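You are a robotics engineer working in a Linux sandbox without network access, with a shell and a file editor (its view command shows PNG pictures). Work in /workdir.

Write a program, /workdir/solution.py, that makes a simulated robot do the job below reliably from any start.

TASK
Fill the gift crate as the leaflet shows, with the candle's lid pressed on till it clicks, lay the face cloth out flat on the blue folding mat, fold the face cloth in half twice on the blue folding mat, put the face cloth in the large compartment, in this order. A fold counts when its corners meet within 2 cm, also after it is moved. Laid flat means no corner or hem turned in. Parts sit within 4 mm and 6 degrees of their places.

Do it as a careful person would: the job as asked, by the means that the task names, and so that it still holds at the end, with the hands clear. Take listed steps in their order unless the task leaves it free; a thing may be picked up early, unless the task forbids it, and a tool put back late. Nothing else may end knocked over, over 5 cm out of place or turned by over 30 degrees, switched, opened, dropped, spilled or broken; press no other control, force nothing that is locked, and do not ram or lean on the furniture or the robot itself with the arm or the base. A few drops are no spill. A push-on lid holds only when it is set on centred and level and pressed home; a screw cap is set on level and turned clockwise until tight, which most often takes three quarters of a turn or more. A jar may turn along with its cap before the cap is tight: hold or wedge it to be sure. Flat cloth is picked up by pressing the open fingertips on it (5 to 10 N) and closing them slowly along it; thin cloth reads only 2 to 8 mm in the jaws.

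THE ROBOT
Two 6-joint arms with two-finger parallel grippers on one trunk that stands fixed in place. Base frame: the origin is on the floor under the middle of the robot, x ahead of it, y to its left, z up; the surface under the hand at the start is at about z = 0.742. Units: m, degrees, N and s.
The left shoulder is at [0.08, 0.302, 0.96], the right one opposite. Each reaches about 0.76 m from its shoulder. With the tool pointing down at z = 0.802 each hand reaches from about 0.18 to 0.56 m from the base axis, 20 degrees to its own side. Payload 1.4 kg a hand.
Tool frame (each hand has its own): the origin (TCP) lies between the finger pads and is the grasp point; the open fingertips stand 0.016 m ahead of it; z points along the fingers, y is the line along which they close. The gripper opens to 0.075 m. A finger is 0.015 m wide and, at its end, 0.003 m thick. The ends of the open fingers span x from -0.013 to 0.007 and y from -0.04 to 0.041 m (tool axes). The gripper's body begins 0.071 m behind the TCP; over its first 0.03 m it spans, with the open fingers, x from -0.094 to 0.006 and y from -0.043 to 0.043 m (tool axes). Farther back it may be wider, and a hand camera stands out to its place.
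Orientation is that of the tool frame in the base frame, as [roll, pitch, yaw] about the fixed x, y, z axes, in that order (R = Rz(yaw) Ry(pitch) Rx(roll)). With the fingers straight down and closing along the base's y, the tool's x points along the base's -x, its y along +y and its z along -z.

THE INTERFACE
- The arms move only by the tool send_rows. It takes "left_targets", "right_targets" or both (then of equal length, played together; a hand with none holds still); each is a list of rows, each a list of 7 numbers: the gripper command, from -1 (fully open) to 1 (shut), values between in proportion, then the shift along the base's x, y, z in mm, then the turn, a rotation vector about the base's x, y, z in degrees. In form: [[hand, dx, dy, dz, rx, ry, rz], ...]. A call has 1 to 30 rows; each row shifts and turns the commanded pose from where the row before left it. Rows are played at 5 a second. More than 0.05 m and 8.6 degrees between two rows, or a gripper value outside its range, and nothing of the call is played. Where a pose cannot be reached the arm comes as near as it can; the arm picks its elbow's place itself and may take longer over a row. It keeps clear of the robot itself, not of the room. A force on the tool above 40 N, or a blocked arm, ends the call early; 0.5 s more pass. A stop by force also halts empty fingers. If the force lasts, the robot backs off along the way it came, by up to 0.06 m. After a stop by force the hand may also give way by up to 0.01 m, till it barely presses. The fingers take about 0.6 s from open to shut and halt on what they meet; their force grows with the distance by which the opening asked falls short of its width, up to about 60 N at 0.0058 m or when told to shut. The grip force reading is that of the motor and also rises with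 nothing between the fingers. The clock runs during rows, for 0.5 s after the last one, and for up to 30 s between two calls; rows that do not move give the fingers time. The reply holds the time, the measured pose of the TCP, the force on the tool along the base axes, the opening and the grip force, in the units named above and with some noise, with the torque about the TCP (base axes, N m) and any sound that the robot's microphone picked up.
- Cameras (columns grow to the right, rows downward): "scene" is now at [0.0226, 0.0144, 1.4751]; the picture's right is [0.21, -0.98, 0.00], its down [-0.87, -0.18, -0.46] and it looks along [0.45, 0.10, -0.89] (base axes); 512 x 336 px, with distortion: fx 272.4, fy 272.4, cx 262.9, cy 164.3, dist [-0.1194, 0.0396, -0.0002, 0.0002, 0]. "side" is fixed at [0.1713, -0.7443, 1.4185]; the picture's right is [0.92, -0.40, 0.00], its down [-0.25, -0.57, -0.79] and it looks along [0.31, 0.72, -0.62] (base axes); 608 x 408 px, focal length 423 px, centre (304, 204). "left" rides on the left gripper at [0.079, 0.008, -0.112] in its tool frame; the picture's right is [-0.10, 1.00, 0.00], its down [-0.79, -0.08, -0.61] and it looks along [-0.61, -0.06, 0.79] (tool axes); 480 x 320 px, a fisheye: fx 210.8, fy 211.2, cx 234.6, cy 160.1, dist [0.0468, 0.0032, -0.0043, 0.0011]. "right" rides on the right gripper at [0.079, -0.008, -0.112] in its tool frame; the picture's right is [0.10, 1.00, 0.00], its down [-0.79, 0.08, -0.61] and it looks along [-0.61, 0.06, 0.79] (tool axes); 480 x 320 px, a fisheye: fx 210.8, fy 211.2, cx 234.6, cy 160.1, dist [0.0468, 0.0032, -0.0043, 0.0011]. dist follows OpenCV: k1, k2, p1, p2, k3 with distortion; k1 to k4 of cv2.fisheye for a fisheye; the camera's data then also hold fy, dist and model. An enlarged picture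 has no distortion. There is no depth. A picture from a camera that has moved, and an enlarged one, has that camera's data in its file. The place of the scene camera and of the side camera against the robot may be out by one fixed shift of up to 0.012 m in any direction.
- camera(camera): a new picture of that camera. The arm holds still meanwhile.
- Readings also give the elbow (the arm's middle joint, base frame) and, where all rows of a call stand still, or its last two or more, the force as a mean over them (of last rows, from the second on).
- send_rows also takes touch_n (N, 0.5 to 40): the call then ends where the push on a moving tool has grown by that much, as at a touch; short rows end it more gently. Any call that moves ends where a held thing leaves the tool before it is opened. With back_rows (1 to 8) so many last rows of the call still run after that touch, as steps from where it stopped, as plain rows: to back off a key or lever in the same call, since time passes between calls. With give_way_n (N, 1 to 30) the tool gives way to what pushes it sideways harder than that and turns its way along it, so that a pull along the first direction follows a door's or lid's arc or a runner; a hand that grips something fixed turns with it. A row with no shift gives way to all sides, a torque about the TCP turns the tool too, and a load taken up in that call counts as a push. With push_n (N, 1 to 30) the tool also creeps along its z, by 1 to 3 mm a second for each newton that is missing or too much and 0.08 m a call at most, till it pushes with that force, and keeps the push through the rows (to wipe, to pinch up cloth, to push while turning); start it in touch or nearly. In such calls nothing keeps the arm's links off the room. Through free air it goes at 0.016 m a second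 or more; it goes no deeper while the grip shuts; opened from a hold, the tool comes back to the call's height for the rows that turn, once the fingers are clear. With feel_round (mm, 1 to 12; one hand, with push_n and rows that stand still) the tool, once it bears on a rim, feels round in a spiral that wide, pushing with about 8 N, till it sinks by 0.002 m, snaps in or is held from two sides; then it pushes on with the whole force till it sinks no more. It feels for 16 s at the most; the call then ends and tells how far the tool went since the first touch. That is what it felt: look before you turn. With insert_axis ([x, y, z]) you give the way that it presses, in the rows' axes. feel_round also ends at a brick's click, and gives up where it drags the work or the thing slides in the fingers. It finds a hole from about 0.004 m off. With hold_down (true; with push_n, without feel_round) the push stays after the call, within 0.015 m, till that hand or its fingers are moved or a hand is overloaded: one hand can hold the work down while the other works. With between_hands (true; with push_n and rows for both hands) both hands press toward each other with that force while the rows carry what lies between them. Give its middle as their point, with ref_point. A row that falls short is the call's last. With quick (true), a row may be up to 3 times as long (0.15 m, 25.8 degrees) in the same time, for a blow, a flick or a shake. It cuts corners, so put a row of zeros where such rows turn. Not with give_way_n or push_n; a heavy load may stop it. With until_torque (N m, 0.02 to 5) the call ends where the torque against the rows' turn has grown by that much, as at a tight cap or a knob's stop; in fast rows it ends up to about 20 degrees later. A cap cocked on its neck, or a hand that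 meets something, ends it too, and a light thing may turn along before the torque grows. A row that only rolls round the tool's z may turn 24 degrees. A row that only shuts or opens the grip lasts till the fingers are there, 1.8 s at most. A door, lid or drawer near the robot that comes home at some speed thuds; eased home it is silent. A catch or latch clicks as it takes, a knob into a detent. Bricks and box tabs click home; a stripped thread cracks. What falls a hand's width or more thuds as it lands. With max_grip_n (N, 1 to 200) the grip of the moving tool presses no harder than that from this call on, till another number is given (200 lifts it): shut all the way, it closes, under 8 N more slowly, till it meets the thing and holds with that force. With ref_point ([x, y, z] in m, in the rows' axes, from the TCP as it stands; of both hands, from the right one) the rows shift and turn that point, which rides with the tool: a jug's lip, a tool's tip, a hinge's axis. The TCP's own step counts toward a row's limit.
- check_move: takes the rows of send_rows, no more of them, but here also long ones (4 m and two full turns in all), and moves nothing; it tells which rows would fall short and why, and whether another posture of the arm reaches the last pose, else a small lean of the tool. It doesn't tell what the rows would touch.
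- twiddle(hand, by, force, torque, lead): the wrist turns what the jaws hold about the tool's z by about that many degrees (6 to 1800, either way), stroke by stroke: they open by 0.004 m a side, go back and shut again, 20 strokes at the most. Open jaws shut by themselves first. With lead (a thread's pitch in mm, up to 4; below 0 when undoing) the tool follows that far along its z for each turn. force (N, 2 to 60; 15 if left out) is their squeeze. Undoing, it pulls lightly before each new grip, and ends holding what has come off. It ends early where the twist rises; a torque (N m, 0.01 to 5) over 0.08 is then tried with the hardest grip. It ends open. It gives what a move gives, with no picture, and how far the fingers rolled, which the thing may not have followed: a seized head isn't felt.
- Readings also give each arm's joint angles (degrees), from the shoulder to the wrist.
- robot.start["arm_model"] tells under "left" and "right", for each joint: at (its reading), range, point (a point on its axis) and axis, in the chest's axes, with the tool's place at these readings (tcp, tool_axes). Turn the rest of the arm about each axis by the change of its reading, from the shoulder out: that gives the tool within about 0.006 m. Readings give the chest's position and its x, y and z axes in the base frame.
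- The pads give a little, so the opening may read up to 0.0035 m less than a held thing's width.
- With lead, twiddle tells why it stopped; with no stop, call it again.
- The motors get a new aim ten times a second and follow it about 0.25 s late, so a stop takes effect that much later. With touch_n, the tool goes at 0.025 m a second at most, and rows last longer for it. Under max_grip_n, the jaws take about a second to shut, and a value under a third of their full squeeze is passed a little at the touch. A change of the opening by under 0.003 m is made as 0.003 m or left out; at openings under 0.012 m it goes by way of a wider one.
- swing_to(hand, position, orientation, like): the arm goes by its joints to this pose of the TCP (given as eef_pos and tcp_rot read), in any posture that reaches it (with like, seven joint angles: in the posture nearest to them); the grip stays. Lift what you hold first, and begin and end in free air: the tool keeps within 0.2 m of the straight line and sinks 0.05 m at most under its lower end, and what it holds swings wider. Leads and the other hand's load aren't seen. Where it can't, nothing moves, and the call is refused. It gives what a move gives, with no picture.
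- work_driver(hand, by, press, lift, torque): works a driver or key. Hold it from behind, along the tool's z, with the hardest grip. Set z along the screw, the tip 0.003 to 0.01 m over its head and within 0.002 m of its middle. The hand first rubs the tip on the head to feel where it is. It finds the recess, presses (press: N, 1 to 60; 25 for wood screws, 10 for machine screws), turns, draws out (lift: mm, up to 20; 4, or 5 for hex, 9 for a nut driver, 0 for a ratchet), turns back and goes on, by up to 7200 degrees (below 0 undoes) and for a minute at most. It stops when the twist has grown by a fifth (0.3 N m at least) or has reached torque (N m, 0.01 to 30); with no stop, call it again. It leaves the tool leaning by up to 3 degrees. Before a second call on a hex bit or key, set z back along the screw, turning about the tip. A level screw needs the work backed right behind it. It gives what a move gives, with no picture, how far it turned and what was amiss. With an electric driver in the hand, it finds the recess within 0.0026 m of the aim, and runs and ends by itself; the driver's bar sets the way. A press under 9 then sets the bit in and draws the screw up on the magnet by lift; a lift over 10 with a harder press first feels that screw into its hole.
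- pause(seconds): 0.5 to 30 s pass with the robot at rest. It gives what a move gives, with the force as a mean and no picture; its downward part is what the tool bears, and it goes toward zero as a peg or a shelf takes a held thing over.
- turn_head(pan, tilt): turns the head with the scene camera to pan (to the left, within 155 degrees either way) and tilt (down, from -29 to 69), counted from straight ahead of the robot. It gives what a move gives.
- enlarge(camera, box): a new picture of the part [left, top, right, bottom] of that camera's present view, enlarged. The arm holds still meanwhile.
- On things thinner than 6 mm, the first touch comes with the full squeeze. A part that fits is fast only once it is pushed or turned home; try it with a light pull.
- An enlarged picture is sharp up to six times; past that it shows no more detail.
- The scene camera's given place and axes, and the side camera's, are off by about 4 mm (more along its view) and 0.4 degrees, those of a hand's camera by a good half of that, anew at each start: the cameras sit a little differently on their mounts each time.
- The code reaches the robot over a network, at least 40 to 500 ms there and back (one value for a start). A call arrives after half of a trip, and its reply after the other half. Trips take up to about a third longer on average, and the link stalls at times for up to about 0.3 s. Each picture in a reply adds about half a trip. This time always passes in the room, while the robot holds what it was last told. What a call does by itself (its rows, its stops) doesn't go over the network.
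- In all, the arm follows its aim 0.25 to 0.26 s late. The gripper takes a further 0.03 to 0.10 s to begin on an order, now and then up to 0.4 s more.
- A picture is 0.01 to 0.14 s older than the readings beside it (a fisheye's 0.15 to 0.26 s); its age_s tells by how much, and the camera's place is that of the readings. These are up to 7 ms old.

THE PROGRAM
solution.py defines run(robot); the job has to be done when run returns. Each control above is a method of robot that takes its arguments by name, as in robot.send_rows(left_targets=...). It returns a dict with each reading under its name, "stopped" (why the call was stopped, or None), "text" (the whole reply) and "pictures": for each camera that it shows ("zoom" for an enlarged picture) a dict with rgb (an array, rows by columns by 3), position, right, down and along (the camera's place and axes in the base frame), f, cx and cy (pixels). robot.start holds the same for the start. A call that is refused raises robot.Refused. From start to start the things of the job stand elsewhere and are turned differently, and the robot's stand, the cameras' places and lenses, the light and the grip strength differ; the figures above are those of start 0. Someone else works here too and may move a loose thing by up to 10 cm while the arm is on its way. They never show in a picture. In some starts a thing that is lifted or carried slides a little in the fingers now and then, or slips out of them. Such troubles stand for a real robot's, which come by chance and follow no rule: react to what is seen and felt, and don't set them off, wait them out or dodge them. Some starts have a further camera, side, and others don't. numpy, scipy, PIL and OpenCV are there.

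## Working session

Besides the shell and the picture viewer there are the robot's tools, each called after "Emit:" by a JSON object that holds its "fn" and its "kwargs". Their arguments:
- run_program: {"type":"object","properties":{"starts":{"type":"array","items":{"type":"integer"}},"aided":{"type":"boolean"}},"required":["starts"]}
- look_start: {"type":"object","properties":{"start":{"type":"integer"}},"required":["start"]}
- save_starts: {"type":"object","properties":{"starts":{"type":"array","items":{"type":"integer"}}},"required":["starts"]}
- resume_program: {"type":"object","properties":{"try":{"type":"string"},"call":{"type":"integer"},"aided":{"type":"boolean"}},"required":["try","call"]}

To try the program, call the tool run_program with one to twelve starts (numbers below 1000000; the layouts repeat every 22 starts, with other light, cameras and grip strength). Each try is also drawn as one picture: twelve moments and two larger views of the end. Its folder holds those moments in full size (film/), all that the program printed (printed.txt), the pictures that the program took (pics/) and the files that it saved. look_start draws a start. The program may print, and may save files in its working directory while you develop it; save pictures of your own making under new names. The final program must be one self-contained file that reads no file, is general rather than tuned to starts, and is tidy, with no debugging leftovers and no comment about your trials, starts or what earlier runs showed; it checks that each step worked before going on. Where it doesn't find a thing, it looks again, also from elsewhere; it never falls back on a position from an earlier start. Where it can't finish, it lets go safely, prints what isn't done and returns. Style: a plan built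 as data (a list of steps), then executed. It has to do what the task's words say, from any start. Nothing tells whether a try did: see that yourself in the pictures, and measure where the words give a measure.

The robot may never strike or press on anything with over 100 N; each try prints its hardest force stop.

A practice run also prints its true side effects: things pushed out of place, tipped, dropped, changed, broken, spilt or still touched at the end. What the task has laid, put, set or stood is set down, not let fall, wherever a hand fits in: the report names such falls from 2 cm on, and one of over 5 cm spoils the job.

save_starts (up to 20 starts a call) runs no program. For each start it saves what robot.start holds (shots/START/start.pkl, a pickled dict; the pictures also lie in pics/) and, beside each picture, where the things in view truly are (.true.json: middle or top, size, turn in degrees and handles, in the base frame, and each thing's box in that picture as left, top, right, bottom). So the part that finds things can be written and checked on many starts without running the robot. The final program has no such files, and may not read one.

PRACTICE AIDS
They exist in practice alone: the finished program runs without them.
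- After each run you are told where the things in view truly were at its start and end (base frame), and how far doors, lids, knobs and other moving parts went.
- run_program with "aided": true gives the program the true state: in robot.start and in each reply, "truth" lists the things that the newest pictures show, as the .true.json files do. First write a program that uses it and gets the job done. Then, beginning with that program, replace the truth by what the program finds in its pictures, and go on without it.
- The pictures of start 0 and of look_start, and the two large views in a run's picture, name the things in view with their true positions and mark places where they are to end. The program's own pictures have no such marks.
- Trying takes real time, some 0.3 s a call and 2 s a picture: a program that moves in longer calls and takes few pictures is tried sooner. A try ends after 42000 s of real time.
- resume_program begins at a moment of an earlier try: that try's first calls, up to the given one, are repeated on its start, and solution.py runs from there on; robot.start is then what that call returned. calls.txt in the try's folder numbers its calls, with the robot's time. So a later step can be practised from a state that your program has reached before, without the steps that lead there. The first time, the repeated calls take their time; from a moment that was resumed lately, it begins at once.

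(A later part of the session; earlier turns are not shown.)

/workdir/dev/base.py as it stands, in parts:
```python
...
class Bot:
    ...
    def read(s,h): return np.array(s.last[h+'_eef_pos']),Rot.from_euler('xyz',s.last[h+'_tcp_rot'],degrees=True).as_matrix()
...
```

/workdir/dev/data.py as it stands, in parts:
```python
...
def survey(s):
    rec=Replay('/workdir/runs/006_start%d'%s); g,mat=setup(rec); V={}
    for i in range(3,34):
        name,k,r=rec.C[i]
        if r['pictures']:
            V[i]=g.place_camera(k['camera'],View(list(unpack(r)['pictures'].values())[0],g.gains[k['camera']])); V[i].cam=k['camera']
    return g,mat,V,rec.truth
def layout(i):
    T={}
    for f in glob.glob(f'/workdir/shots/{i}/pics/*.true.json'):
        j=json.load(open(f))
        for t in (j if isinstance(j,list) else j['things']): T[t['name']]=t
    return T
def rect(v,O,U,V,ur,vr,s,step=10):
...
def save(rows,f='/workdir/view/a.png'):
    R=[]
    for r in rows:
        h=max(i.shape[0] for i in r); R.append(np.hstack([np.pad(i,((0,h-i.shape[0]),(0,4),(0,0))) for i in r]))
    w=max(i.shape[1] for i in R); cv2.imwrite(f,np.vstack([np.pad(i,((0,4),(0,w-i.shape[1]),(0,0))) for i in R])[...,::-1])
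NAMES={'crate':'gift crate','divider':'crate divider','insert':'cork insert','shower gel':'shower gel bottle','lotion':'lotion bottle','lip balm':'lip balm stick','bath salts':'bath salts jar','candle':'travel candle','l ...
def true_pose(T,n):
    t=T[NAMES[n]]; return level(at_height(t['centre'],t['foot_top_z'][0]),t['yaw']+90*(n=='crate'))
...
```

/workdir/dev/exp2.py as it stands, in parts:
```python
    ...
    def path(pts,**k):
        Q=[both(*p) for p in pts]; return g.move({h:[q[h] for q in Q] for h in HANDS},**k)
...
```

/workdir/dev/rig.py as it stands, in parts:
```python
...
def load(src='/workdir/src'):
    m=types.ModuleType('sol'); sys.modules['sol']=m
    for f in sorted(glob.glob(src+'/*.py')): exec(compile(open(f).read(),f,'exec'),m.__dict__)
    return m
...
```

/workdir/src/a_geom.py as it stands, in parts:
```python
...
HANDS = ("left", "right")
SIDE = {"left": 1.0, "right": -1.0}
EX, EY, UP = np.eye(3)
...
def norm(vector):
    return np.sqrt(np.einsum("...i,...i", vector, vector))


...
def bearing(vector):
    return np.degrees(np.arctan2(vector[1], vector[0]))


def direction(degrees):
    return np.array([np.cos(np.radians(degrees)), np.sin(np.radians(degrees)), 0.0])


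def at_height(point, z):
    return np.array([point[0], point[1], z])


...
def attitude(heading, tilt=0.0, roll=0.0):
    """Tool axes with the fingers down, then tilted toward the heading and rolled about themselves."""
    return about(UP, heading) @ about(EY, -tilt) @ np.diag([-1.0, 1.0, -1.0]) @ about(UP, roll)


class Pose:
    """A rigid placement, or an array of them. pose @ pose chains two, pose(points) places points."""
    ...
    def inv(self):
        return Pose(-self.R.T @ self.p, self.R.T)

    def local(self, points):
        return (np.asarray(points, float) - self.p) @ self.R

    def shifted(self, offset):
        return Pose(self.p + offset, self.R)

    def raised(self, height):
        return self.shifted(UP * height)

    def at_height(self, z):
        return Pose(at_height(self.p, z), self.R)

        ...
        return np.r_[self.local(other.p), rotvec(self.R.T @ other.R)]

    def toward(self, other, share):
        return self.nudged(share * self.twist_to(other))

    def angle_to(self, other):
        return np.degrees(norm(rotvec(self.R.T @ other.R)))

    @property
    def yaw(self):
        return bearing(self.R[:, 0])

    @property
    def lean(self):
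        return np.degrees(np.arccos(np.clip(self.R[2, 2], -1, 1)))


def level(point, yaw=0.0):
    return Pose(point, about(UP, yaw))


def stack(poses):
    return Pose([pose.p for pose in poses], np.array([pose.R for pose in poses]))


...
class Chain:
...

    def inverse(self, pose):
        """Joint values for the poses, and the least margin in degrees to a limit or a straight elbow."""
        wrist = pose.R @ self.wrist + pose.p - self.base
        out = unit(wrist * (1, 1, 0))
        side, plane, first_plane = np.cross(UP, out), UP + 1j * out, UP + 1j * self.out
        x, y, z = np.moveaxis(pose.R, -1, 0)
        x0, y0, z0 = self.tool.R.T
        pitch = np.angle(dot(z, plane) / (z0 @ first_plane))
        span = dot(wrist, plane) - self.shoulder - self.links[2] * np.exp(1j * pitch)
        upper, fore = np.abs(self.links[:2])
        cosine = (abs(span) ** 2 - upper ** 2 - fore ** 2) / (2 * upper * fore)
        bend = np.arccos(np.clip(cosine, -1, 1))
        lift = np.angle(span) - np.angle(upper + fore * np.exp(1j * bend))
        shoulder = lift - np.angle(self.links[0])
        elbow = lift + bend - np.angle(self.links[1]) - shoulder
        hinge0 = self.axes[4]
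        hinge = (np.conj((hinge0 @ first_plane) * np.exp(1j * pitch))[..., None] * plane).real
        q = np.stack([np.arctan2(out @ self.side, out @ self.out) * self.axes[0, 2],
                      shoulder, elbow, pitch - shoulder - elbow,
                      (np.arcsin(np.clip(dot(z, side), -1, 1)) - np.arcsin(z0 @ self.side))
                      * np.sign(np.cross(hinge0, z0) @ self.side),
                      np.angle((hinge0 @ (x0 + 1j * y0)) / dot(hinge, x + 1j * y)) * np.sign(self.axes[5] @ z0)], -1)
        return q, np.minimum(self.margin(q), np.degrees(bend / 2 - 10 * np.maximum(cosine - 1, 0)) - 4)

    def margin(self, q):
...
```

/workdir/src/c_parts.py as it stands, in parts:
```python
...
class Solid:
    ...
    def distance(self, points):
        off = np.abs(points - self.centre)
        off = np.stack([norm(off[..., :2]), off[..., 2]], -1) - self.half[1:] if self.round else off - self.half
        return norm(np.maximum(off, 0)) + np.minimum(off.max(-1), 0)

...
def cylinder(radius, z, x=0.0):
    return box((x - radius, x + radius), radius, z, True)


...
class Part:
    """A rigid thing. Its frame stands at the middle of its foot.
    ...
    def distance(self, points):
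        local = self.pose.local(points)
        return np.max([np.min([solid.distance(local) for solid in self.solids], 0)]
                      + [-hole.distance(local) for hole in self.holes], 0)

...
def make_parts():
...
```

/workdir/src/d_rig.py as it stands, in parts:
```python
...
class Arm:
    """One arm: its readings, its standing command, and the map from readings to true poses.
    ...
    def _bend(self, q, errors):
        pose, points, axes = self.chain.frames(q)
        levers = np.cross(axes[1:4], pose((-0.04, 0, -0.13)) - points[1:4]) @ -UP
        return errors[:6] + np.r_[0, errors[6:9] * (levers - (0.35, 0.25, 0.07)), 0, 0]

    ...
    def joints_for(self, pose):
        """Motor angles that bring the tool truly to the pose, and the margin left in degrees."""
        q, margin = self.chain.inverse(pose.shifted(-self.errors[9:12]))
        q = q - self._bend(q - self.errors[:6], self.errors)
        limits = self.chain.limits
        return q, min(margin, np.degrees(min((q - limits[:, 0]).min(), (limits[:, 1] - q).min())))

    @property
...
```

```bash
cd /workdir; cat > src/e_plan.py <<'E'


# ---------------------------------------------------------------- planning

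TIP = np.array([0.003, 0.0, 0.0145])

# sections of a finger in the tool's axes, in millimetres: z, front x, back x, thickness
FINGER = ((14.5, 6, -3, 2.5), (9, 7, -8.5, 4), (4, 7, -13, 5), (-3, 7, -20, 6), (-11, 7, -27, 8),
          (-20, 9, -36, 11), (-30, 11, -46, 17), (-40, 14, -60, 24), (-55, 18, -88, 31))


def hand_balls(hand):
    """Balls that cover the shut hand: their centres, their radii, and how they move as the jaws open."""
    balls = [(x, side * thick / 2, z, thick / 2, side / 2) for z, front, back, thick in FINGER
             for x in np.linspace(back + thick / 2.5, front - thick / 2.5, 5) for side in (-1, 1)]
    balls += [(-44 + 40 * np.cos(angle), 38 * np.sin(angle), -81, 10, 0) for angle in np.arange(14) * np.pi / 7]
    balls += [(-44, 0, z, 34, 0) for z in (-105, -145, -185)] + [(x, 0, -126, 9, 0) for x in (10, 35, 60)]
    balls += [(84, y - 8 * SIDE[hand], -124, 15, 0) for y in (-7, 7)]
    balls = np.array(balls, float)
    centres = balls[:, :3] / 1000
    return centres, balls[:, 3] / 1000 + 0.025 * np.maximum(norm(centres) - 0.03, 0), balls[:, 4:] * EY


HAND_BALLS = {hand: hand_balls(hand) for hand in HANDS}


def gaps_to(things, points, radii):
    """How far each ball is from the nearest of the things, up to 0.03."""
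    radii = np.broadcast_to(radii, points.shape[:-1])
    gaps = np.full(radii.shape, 0.03)
    for thing in things:
        near = (np.abs(thing.pose.local(points) - thing.middle) - thing.half).max(-1) < radii + 0.03
        gaps[near] = np.minimum(gaps[near], thing.distance(points[near]) - radii[near])
    return gaps


def hand_clearance(hand, poses, widths, things):
    """For each tool pose, the least gap of the fingers to the things, and of the rest of the hand also to the table."""
    centres, radii, opens = HAND_BALLS[hand]
    points = poses(centres + np.reshape(widths, (-1, 1, 1)) * opens)
    gaps, ends = gaps_to(things, points, radii), centres[:, 2] > -0.025
    return gaps[:, ends].min(1), np.minimum(gaps, points[..., 2] - radii - MAT_Z)[:, ~ends].min(1)


def awkwardness(arm, poses, widths, things, rise):
    """A cost for each tool pose: infinite where the arm can't hold it and rise from it, or the hand has no room."""
    margin = np.minimum(arm.margin(poses), arm.margin(poses.raised(rise)))
    costs, fine = np.full(len(margin), np.inf), margin > 0.3
    if fine.any():
        poses = poses[fine]
        fingers, body = hand_clearance(arm.hand, poses, np.broadcast_to(widths, fine.shape)[fine], things)
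        twist = np.abs(arm.chain.inverse(poses)[0] - arm.chain.limits.mean(1))[:, 4:].sum(1)
        costs[fine] = np.where((fingers > -0.001) & (body > -0.002), 0, np.inf) + 0.25 * twist ** 2 + (
            3 * np.exp(-margin[fine] / 4) + 4 * np.exp(-fingers / 0.002) + 6 * np.exp(-body / 0.006))
    return costs


@dataclass
class Hold:
    """The tool's pose in a part's frame, the width between the jaws, and how much wider they may open."""
    tool: Pose
    width: float
    spare: float
    cost: float


def hold_at(point, heading, tilt, width, spare, cost):
    """A hold with the fingertips at the point, set forward so that the pads bear above it; lengths in millimetres."""
    axes = attitude(heading, tilt)
    tips = (np.array(point) + 0.19 * (tilt - 21) * direction(heading)) / 1000
    return Hold(Pose(tips - axes @ TIP, axes), width / 1000, spare / 1000, cost + ((tilt - 15) / 40) ** 2)


# where round parts may be taken: height of the fingertips, width there, and a cost for a poor grip
GRIPS = {"shower gel": ((70.5, 18.6, 0.6), (46, 28, 0), (36, 28, 0.3)),
         "lotion": ((70.5, 18.6, 0.6), (46, 28, 0), (36, 28, 0.3)),
         "lip balm": ((58, 18, 0.6), (50, 18, 0), (36, 18, 0.3)),
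         "bath salts": ((53, 34, 0.8), (47, 34, 0), (34, 34, 0.3)),
         "candle": ((38, 35.2, 3), (28, 38, 0.6), (24, 38, 0)),
         "lid": ((6.5, 39.2, 1.5), (4, 39.2, 0))}


def holds_of(part):
    """The ways to hold the part, and the turns that leave it looking the same."""
    tilts = range(-10, 66, 5)
    if part.round:
        tilts = range(-60, 91, 10) if part.pose.lean > 45 else tilts
        holds = [hold_at((0, 0, z), 0, tilt, width, 16, cost) for z, width, cost in GRIPS[part.name] for tilt in tilts]
        return holds, range(0, 360, 10)
    if part.name == "divider":
        return [hold_at((x, 0, 36), 0, tilt, 6, 22, (x / 60) ** 2)
                for x in range(-60, 61, 20) for tilt in range(-60, 61, 10)], (0, 180)
    webs = ((-56.4, 12, 1.5), (-8, 37, 0), (46.4, 11, 1))
    return ([hold_at((x, 0, 16), heading, tilt, width, 10, cost)
             for x, width, cost in webs for heading in (-90, 90) for tilt in range(0, 46, 5)]
            + [hold_at((x, 0, z), heading, tilt, 52, 18, (x / 70) ** 2 + z / 30)
               for x in range(-80, 81, 20) for z in (10, 17) for heading in (0, 180) for tilt in tilts]), (0,)


@dataclass
class Carry:
    """One carry of a part: the arm, its hold, and the tool's poses where it takes the part and sets it down."""
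    arm: Arm
    hold: Hold
    take: Pose
    leave: Pose
    final: bool


def plan_carry(part, goal, rise, stages, arms, things):
    """The first carry on the cheapest way to the goal, or None; the part may be set down and retaken at the stages."""
    holds, turns = holds_of(part)
    tools = stack([level((0, 0, 0), turn) for _ in holds for turn in turns]) @ stack(
        [hold.tool for hold in holds for _ in turns])
    widths, spares, poor = np.repeat([(hold.width, hold.spare, hold.cost) for hold in holds], len(turns), 0).T

    def rate(arm, pose, spare, lift):
        costs = (awkwardness(arm, pose @ tools, widths + spare, things, lift) + poor / 2).reshape(len(holds), -1)
        costs[np.abs((pose @ tools).R[:, 2, 1]).reshape(costs.shape) > 0.1 + np.sin(np.radians(pose.lean % 90))] = np.inf
        return costs.min(1), (pose @ tools)[np.arange(len(holds)) * len(turns) + costs.argmin(1)]

    seat = rate(arms["right"], goal, 0.004, rise)
    places = [{hand: rate(arm, pose, spares, 0.02) for hand, arm in arms.items()} for pose in [part.pose] + stages]
    best = [(np.inf, None)] * len(places)
    for _ in range(3):
        for i, place in enumerate(places):
            ends = [("right", seat, 0.0)] + [(hand, other[hand], best[j][0] + 2)
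                                             for j, other in enumerate(places) for hand in arms if j not in (0, i)]
            for hand, end, onward in ends:
                totals = place[hand][0] + end[0] + onward
                k = totals.argmin()
                if totals[k] < best[i][0]:
                    best[i] = totals[k], Carry(arms[hand], holds[k], place[hand][1][k], end[1][k], end is seat)
    return best[0][1]
E
python3 - <<'E'
import re
p='/workdir/src/d_rig.py'; s=open(p).read()
s=s.replace('''    @property
    def pose(self):
        return self.true_pose(self.reading)
''','''    def margin(self, poses):
        """The margin in degrees that the joints have at each of the true poses."""
        return self.chain.inverse(poses.shifted(-self.errors[9:12]), self.errors[:6])[1]

    @property
    def pose(self):
        return self.true_pose(self.reading)
''')
s=s.replace('''        q, margin = self.chain.inverse(pose.shifted(-self.errors[9:12]))
        q = q - self._bend(q - self.errors[:6], self.errors)
        limits = self.chain.limits
        return q, min(margin, np.degrees(min((q - limits[:, 0]).min(), (limits[:, 1] - q).min())))
''','''        q, margin = self.chain.inverse(pose.shifted(-self.errors[9:12]), self.errors[:6])
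        return q + self.errors[:6] - self._bend(q, self.errors), margin
''')
open(p,'w').write(s)
p='/workdir/src/a_geom.py'; s=open(p).read()
s=s.replace("def inverse(self, pose):","def inverse(self, pose, zeros=0.0):")
s=s.replace("* np.sign(self.axes[5] @ z0)], -1)\n","* np.sign(self.axes[5] @ z0)], -1)\n        q = q - zeros\n")
open(p,'w').write(s)
E
cat > dev/dry.py <<'E'
import sys; sys.path.insert(0,'/workdir/dev')
from data import *
def world(i):
    T=layout(i); st=pickle.load(open(f'/workdir/shots/{i}/start.pkl','rb'))
    arms={h:Arm(h,st) for h in HANDS}; P=make_parts()
    for n,p in P.items(): p.pose=true_pose(T,n)
    mat=level(T['blue folding mat']['top']); c=np.array(T['face cloth']['centre'])
    fix=[Part('holder','',[box(45,25,(0,17))],pose=P['divider'].pose.at_height(TABLE_Z)),Part('heap','',[cylinder(85,(0,35)),cylinder(60,(0,55))],pose=level(at_height(c,TABLE_Z)))]
    return arms,P,mat,fix
def goal(P,n):
    if n=='divider': return P['crate'].pose@level((.066,0,.005),90),.041
    if n=='insert': return P['crate'].pose@level((.103,0,.005),-90),.041
    if n=='lid': return P['candle'].pose.raised(.034),.01
    return P['insert'].pose@Pose((HOLES[n][0]/1000,0,.006)),.02
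def desc(a,T,w,things):
    f,b=hand_clearance(a.hand,stack([T]),w,things); hd=bearing(np.cross(T.R[:,1],UP))
    return 'hd%4d m%4.1f f%4.1f b%4.1f'%(hd,a.margin(T),f[0]*1000,b[0]*1000)
if __name__=='__main__':
  for i in range(22):
    arms,P,mat,fix=world(i)
    for a in arms.values(): a.errors[3]=np.radians(float(sys.argv[1]))
    spot_=mat(np.clip(mat.local([.36,0,MAT_Z]),[-.11,-.07,0],[.1,.1,0]))
    for n in('divider','insert','lip balm','lotion','shower gel','candle','bath salts','lid'):
        p=P[n]; G,d=goal(P,n); things=[q for q in P.values() if q is not p]+fix
        stages=[] if n=='divider' else [level(spot_,y) for y in(range(0,360,45) if n=='insert' else [0])]
        for k in range(3):
            t=time.time(); c=plan_carry(p,G,d+.005,stages,arms,things); t=time.time()-t
            if c is None: print(i,n,'NONE'); break
            tilt=np.degrees(np.arctan2(-c.take.R[2,0],-c.take.R[2,2]))
            s='%2d %-10s %-5s t%3d w%2d at %s | %s | %s %s %.2fs'%(i,n,c.arm.hand,round(tilt),c.hold.width*1000,(c.hold.tool(TIP)*1000).round()[::2],desc(c.arm,c.take,c.hold.width+c.hold.spare,things),desc(c.arm,c.leave,c.hold.width+.004,things),'F' if c.final else ' ',t)
            if n in sys.argv[2:]: print(s)
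            p.pose=c.leave@c.take.inv()@p.pose
            if c.final: break
        p.pose=G
E
python3 dev/dry.py 0 divider insert
```

```text
 0 divider    right t  0 w 6 at [-5. 36.] | hd  -6 m24.0 f22.8 b30.0 | hd  90 m37.0 f30.0 b30.0 F 0.03s
 0 insert     right t 10 w37 at [-8. 16.] | hd  -3 m13.3 f30.0 b28.7 | hd   0 m32.6 f 5.4 b15.0 F 0.51s
 1 divider    right t 20 w 6 at [-1. 36.] | hd -19 m19.9 f22.1 b30.0 | hd -90 m19.5 f30.0 b30.0 F 0.02s
 1 insert     right t 50 w52 at [-15.   9.] | hd -21 m10.8 f30.0 b 7.2 | hd   0 m47.5 f30.0 b19.0   0.45s
 1 insert     right t 15 w37 at [-8. 16.] | hd  90 m36.2 f30.0 b30.0 | hd   0 m14.4 f 7.8 b11.5 F 0.48s
 2 divider    right t  0 w 6 at [-5. 36.] | hd  16 m29.3 f22.8 b30.0 | hd  90 m16.2 f30.0 b30.0 F 0.02s
2 insert NONE
 3 divider    right t  0 w 6 at [-5. 36.] | hd   7 m45.9 f22.8 b30.0 | hd  90 m24.9 f30.0 b30.0 F 0.02s
 3 insert     right t 25 w37 at [-8. 16.] | hd   3 m12.9 f30.0 b28.2 | hd  44 m39.1 f30.0 b30.0   0.48s
 3 insert     right t 10 w37 at [-8. 16.] | hd  44 m27.3 f30.0 b30.0 | hd   0 m19.4 f 5.4 b15.0 F 0.54s
 4 divider    right t  0 w 6 at [-5. 36.] | hd  13 m37.7 f22.8 b30.0 | hd  90 m24.9 f30.0 b30.0 F 0.03s
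 4 insert     right t 25 w37 at [-8. 16.] | hd   2 m10.3 f30.0 b30.0 | hd 135 m25.9 f30.0 b30.0   0.50s
 4 insert     right t 10 w37 at [-8. 16.] | hd -45 m25.6 f30.0 b30.0 | hd   0 m19.4 f 5.4 b15.0 F 0.58s
 5 divider    right t  0 w 6 at [-5. 36.] | hd  18 m21.8 f22.8 b30.0 | hd -90 m36.5 f30.0 b30.0 F 0.03s
 5 insert     right t 45 w52 at [-16.   9.] | hd  31 m11.6 f30.0 b19.6 | hd   0 m50.4 f30.0 b30.0   0.51s
 5 insert     right t 10 w37 at [-8. 16.] | hd  90 m34.7 f30.0 b30.0 | hd   0 m32.8 f 5.4 b15.0 F 0.54s
 6 divider    right t 10 w 6 at [-3. 36.] | hd -17 m28.9 f22.4 b30.0 | hd  90 m18.3 f30.0 b30.0 F 0.02s
 6 insert     right t 45 w52 at [36.  9.] | hd   9 m 5.2 f30.0 b 8.3 | hd  44 m33.9 f30.0 b22.5   0.47s
 6 insert     right t 15 w37 at [-8. 16.] | hd -45 m28.6 f30.0 b30.0 | hd   0 m14.0 f 7.8 b11.5 F 0.52s
 7 divider    right t  0 w 6 at [-5. 36.] | hd  16 m18.0 f22.8 b30.0 | hd -90 m18.3 f30.0 b30.0 F 0.02s
7 insert NONE
 8 divider    right t  0 w 6 at [-5. 36.] | hd -17 m44.2 f22.8 b30.0 | hd  90 m28.2 f30.0 b30.0 F 0.03s
 8 insert     right t 40 w37 at [-8. 15.] | hd   1 m14.9 f30.0 b30.0 | hd  44 m47.2 f30.0 b30.0   0.51s
 8 insert     right t 10 w37 at [-8. 16.] | hd  44 m33.7 f30.0 b30.0 | hd   0 m22.2 f 5.4 b15.0 F 0.56s
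 9 divider    right t  0 w 6 at [-5. 36.] | hd   5 m29.9 f22.8 b30.0 | hd  90 m18.8 f30.0 b30.0 F 0.02s
 9 insert     right t 50 w52 at [35. 16.] | hd  24 m 9.0 f30.0 b14.8 | hd  44 m29.6 f30.0 b26.0   0.45s
 9 insert     right t 15 w37 at [-8. 16.] | hd -45 m28.6 f30.0 b30.0 | hd   0 m15.8 f 7.8 b11.5 F 0.50s
10 divider    right t 10 w 6 at [-3. 36.] | hd -11 m25.5 f22.4 b30.0 | hd -90 m19.4 f30.0 b30.0 F 0.02s
10 insert NONE
11 divider    right t  0 w 6 at [-5. 36.] | hd -16 m41.3 f22.8 b30.0 | hd  90 m34.1 f30.0 b30.0 F 0.03s
11 insert     right t 20 w37 at [-8. 16.] | hd -18 m13.9 f30.0 b30.0 | hd   0 m37.8 f10.3 b 7.9 F 0.56s
12 divider    right t  0 w 6 at [-5. 36.] | hd  -8 m19.9 f22.8 b30.0 | hd -90 m29.8 f30.0 b30.0 F 0.03s
12 insert     right t 35 w11 at [46. 15.] | hd  15 m13.1 f30.0 b23.9 | hd -45 m18.8 f30.0 b30.0   0.50s
12 insert     right t 10 w37 at [-8. 16.] | hd 135 m29.8 f30.0 b30.0 | hd   0 m23.6 f 5.4 b15.0 F 0.56s
13 divider NONE
13 insert NONE
14 divider    right t  0 w 6 at [-5. 36.] | hd   2 m31.0 f22.8 b30.0 | hd -90 m29.9 f30.0 b30.0 F 0.03s
14 insert     right t 30 w11 at [46. 15.] | hd -37 m11.0 f30.0 b27.9 | hd  44 m47.0 f30.0 b30.0   0.51s
14 insert     right t 10 w37 at [-8. 16.] | hd  44 m33.7 f30.0 b30.0 | hd   0 m23.6 f 5.4 b15.0 F 0.55s
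15 divider    right t  0 w 6 at [-5. 36.] | hd  25 m44.0 f22.8 b30.0 | hd  90 m28.2 f30.0 b30.0 F 0.03s
15 insert     right t 20 w37 at [-8. 16.] | hd   4 m11.9 f26.9 b20.3 | hd   0 m31.5 f10.3 b 7.9 F 0.51s
16 divider    right t  0 w 6 at [-5. 36.] | hd  16 m21.9 f22.8 b30.0 | hd -90 m15.3 f30.0 b30.0 F 0.02s
16 insert     right t 45 w11 at [46. 15.] | hd   1 m 1.8 f30.0 b 1.3 | hd 135 m 8.4 f30.0 b30.0   0.47s
16 insert     right t 15 w37 at [-8. 16.] | hd -45 m28.6 f30.0 b30.0 | hd   0 m14.4 f 7.8 b11.5 F 0.53s
17 divider    right t  0 w 6 at [-5. 36.] | hd -34 m46.5 f22.8 b30.0 | hd  90 m24.9 f30.0 b30.0 F 0.03s
17 insert     right t 30 w37 at [-8. 15.] | hd  -2 m17.7 f30.0 b18.8 | hd  44 m42.4 f30.0 b30.0   0.51s
17 insert     right t 10 w37 at [-8. 16.] | hd  44 m27.2 f30.0 b30.0 | hd   0 m19.4 f 5.4 b15.0 F 0.58s
18 divider    right t  0 w 6 at [-5. 36.] | hd  18 m40.7 f22.8 b30.0 | hd  90 m28.1 f30.0 b30.0 F 0.03s
18 insert     right t 20 w37 at [-8. 16.] | hd   3 m 9.5 f28.5 b21.6 | hd   0 m31.4 f10.3 b 7.9 F 0.50s
19 divider    right t  0 w 6 at [-5. 36.] | hd -16 m21.4 f22.8 b30.0 | hd -90 m18.3 f30.0 b30.0 F 0.02s
19 insert     right t 35 w37 at [-8. 15.] | hd   2 m 8.7 f30.0 b19.0 | hd -45 m18.9 f30.0 b30.0   0.44s
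19 insert     right t 15 w37 at [-8. 16.] | hd 135 m26.6 f30.0 b30.0 | hd   0 m15.9 f 7.8 b11.5 F 0.50s
19 lid NONE
20 divider    right t  0 w 6 at [-5. 36.] | hd -21 m40.2 f22.8 b30.0 | hd  90 m25.0 f30.0 b30.0 F 0.02s
20 insert     right t 20 w11 at [46. 16.] | hd  -3 m 7.3 f27.8 b21.2 | hd   0 m31.6 f10.3 b 7.9 F 0.46s
21 divider    right t 10 w 6 at [-3. 36.] | hd -22 m26.9 f22.4 b30.0 | hd -90 m19.4 f30.0 b30.0 F 0.02s
21 insert NONE
```

```bash
cd /workdir; python3 - <<'E'
import sys; sys.path.insert(0,'dev')
from dry import *
arms,P,mat,fix=world(0); a=arms['right']; a.errors[:]=0
print(np.abs(a.chain.links),np.degrees(np.angle(a.chain.links)),a.chain.shoulder,a.chain.base,a.chain.wrist, np.degrees(a.chain.limits))
for tilt in(0,10,20,30,45,55,65):
  for z in(.75,.79,.84):
    o=[]
    for r in np.arange(.3,.8,.002):
        q,m=a.chain.inverse(Pose([.06+r,-.3,z],attitude(0,tilt)))
        o.append((r,m,a.chain.margin(q)))
    o=np.array(o)
    print(tilt,z,[ '%.3f'%o[o[:,1]>k,0].max() for k in(0,2,5,10,15,20) if (o[:,1]>k).any()], o[o[:,1]>0][-1,2].round(1))
E
```

```text
[0.2641 0.2522 0.074 ] [ 26.9456  88.1823 179.5081] (0.04090000000000005+0.019990497631305285j) [ 0.0599 -0.2998  0.9192] [-0.044   0.     -0.1663] [[-197.05  123.95]
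 [-114.94   91.06]
 [ -73.    100.  ]
 [-165.58   10.42]
 [ -87.66   88.34]
 [-166.51   69.49]]
0 0.75 ['0.490', '0.488', '0.484', '0.474', '0.462', '0.446'] 12.5
0 0.79 ['0.486', '0.484', '0.480', '0.470', '0.458', '0.442'] 8.1
0 0.84 ['0.476', '0.474', '0.470', '0.462', '0.448', '0.430'] 3.3
10 0.75 ['0.532', '0.530', '0.526', '0.518', '0.504', '0.488'] 20.3
10 0.79 ['0.526', '0.526', '0.522', '0.512', '0.500', '0.484'] 19.9
10 0.84 ['0.518', '0.516', '0.512', '0.502', '0.490', '0.472'] 12.0
20 0.75 ['0.574', '0.572', '0.568', '0.560', '0.546', '0.530'] 22.1
20 0.79 ['0.570', '0.568', '0.564', '0.556', '0.542', '0.526'] 22.1
20 0.84 ['0.560', '0.558', '0.556', '0.546', '0.532', '0.516'] 23.3
30 0.75 ['0.616', '0.614', '0.610', '0.602', '0.588', '0.572'] 21.4
30 0.79 ['0.612', '0.610', '0.608', '0.598', '0.586', '0.568'] 23.5
30 0.84 ['0.604', '0.602', '0.598', '0.590', '0.576', '0.560'] 22.6
45 0.75 ['0.672', '0.672', '0.668', '0.658', '0.646', '0.630'] 24.0
45 0.79 ['0.672', '0.670', '0.666', '0.658', '0.644', '0.628'] 22.0
45 0.84 ['0.666', '0.664', '0.662', '0.652', '0.640', '0.622'] 23.2
55 0.75 ['0.704', '0.702', '0.700', '0.690', '0.678', '0.660'] 23.1
55 0.79 ['0.706', '0.704', '0.700', '0.692', '0.678', '0.662'] 21.3
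55 0.84 ['0.702', '0.702', '0.698', '0.688', '0.676', '0.660'] 24.1
65 0.75 ['0.728', '0.726', '0.724', '0.714', '0.702', '0.684'] 23.7
65 0.79 ['0.732', '0.730', '0.728', '0.718', '0.706', '0.688'] 23.3
65 0.84 ['0.732', '0.732', '0.728', '0.718', '0.706', '0.690'] 24.0
```

```bash
cd /workdir; python3 - <<'E'
import sys; sys.path.insert(0,'dev')
from dry import *
ims=[]
for s in(2,4,6,7,12,15,18,20):
    g,mat,V,T=survey(s)
    for h,a in g.arms.items(): print(s,h[0],np.degrees(a.errors[:6]).round(1),a.errors[6:9].round(3),(a.errors[9:15]*1000).round(1),a.chain.base)
    k=sorted(V); 
    v=V[k[0]]; print(k[:3],v.size)
    ims.append(rect(v,mat.p,-EY,-EX,(-500,500),(-500,200),.45,100))
save([ims[:4],ims[4:]])
E
```

```text
2 l [ 0.4  0.1 -0.1  3.2  0.8  0.1] [-0.    -0.002  0.058] [13.4  0.6 -3.5 -4.8  2.4  1.2] [0.0601 0.3003 0.9191]
2 r [-0.1 -0.  -0.3 -1.6 -1.1  1.8] [-0.004 -0.003  0.05 ] [-7.3 -4.1 -3.6  0.4 -1.  -3.8] [ 0.0601 -0.2997  0.9191]
[3, 4, 5] [512 336]
4 l [-0.4  0.1 -0.1  1.5 -1.2  2.3] [ 0.002 -0.001  0.093] [ 5.1  3.3  0.7  0.2  0.3 -5.4] [0.0601 0.3    0.919 ]
4 r [-0.1 -0.2  0.1 -1.2 -0.6  1.9] [-0.003 -0.002  0.059] [-4.4 -2.7 -3.  -2.1 -1.4 -1.7] [ 0.0601 -0.3     0.919 ]
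[3, 4, 5] [512 336]
6 l [-0.3  0.2 -0.4 -0.3 -1.   0.3] [ 0.001 -0.002  0.051] [-3.   1.  -0.5 -0.7  1.8 -3. ] [0.0599 0.3    0.919 ]
6 r [-0.2  0.1 -0.1 -3.  -1.2  1. ] [-0.006 -0.004  0.039] [-13.4  -3.7  -2.    0.8   3.6  -2.2] [ 0.0599 -0.3     0.919 ]
[3, 4, 5] [512 336]
7 l [ 0.4  0.  -0.1  1.4  0.3  0.6] [-0.004 -0.004  0.052] [ 5.7  2.8 -3.8 -1.8 -0.3 -0.2] [0.0599 0.3    0.919 ]
7 r [ 0.4  0.2 -0.5  0.5  0.3  1.9] [ 0.001 -0.001  0.055] [-0.4 -3.1 -4.   0.3  1.7  3.9] [ 0.0599 -0.3     0.919 ]
[3, 4, 5] [512 336]
12 l [ 0.1 -0.1 -0.3 -2.4 -0.1  0.8] [-0.001 -0.002  0.056] [-11.8   2.2  -2.4  -0.3  -1.2  -8.4] [0.0599 0.3    0.9191]
12 r [ 0.5 -0.  -0.3  1.6  1.1 -1.3] [ 0.001 -0.001  0.049] [ 6.   0.6 -4.   1.  -1.4 -3.2] [ 0.0599 -0.3     0.9191]
[3, 4, 5] [512 336]
15 l [ 0.  -0.1 -0.3 -2.5 -0.6  5. ] [ 0.001 -0.002  0.045] [-11.2   5.1  -2.4   0.2   2.4   1. ] [0.06   0.3    0.9192]
15 r [ 0.4 -0.1  0.1 -0.2  1.2 -1.8] [-0.004 -0.002  0.053] [-0.7  1.1 -2.9  0.6  1.1 -2.9] [ 0.06   -0.3     0.9192]
[3, 4, 5] [512 336]
18 l [-0.1 -0.  -0.1  0.9 -1.5 -1.5] [-0.    -0.002  0.055] [ 3.7  3.  -2.5 -0.8  0.  -3.6] [0.0599 0.2999 0.9189]
18 r [ 0.6 -0.3  0.3  1.9  0.6 -3.7] [-0.007 -0.003  0.047] [ 8.6 -0.7 -5.8  2.8  1.8 -3.4] [ 0.0599 -0.3001  0.9189]
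[3, 4, 5] [512 336]
20 l [ 0.2 -0.1 -0.1 -1.9  0.2 -0.8] [ 0.002 -0.002  0.069] [-8.4 -0.4  0.7 -4.2 -1.9  3.3] [0.0602 0.3    0.9191]
20 r [ 0.6 -0.4  0.3  2.8  1.6 -0.5] [-0.006 -0.003  0.057] [12.5  1.  -7.6 -2.8 -2.5 -2.9] [ 0.0602 -0.3     0.9191]
[3, 4, 5] [512 336]
```

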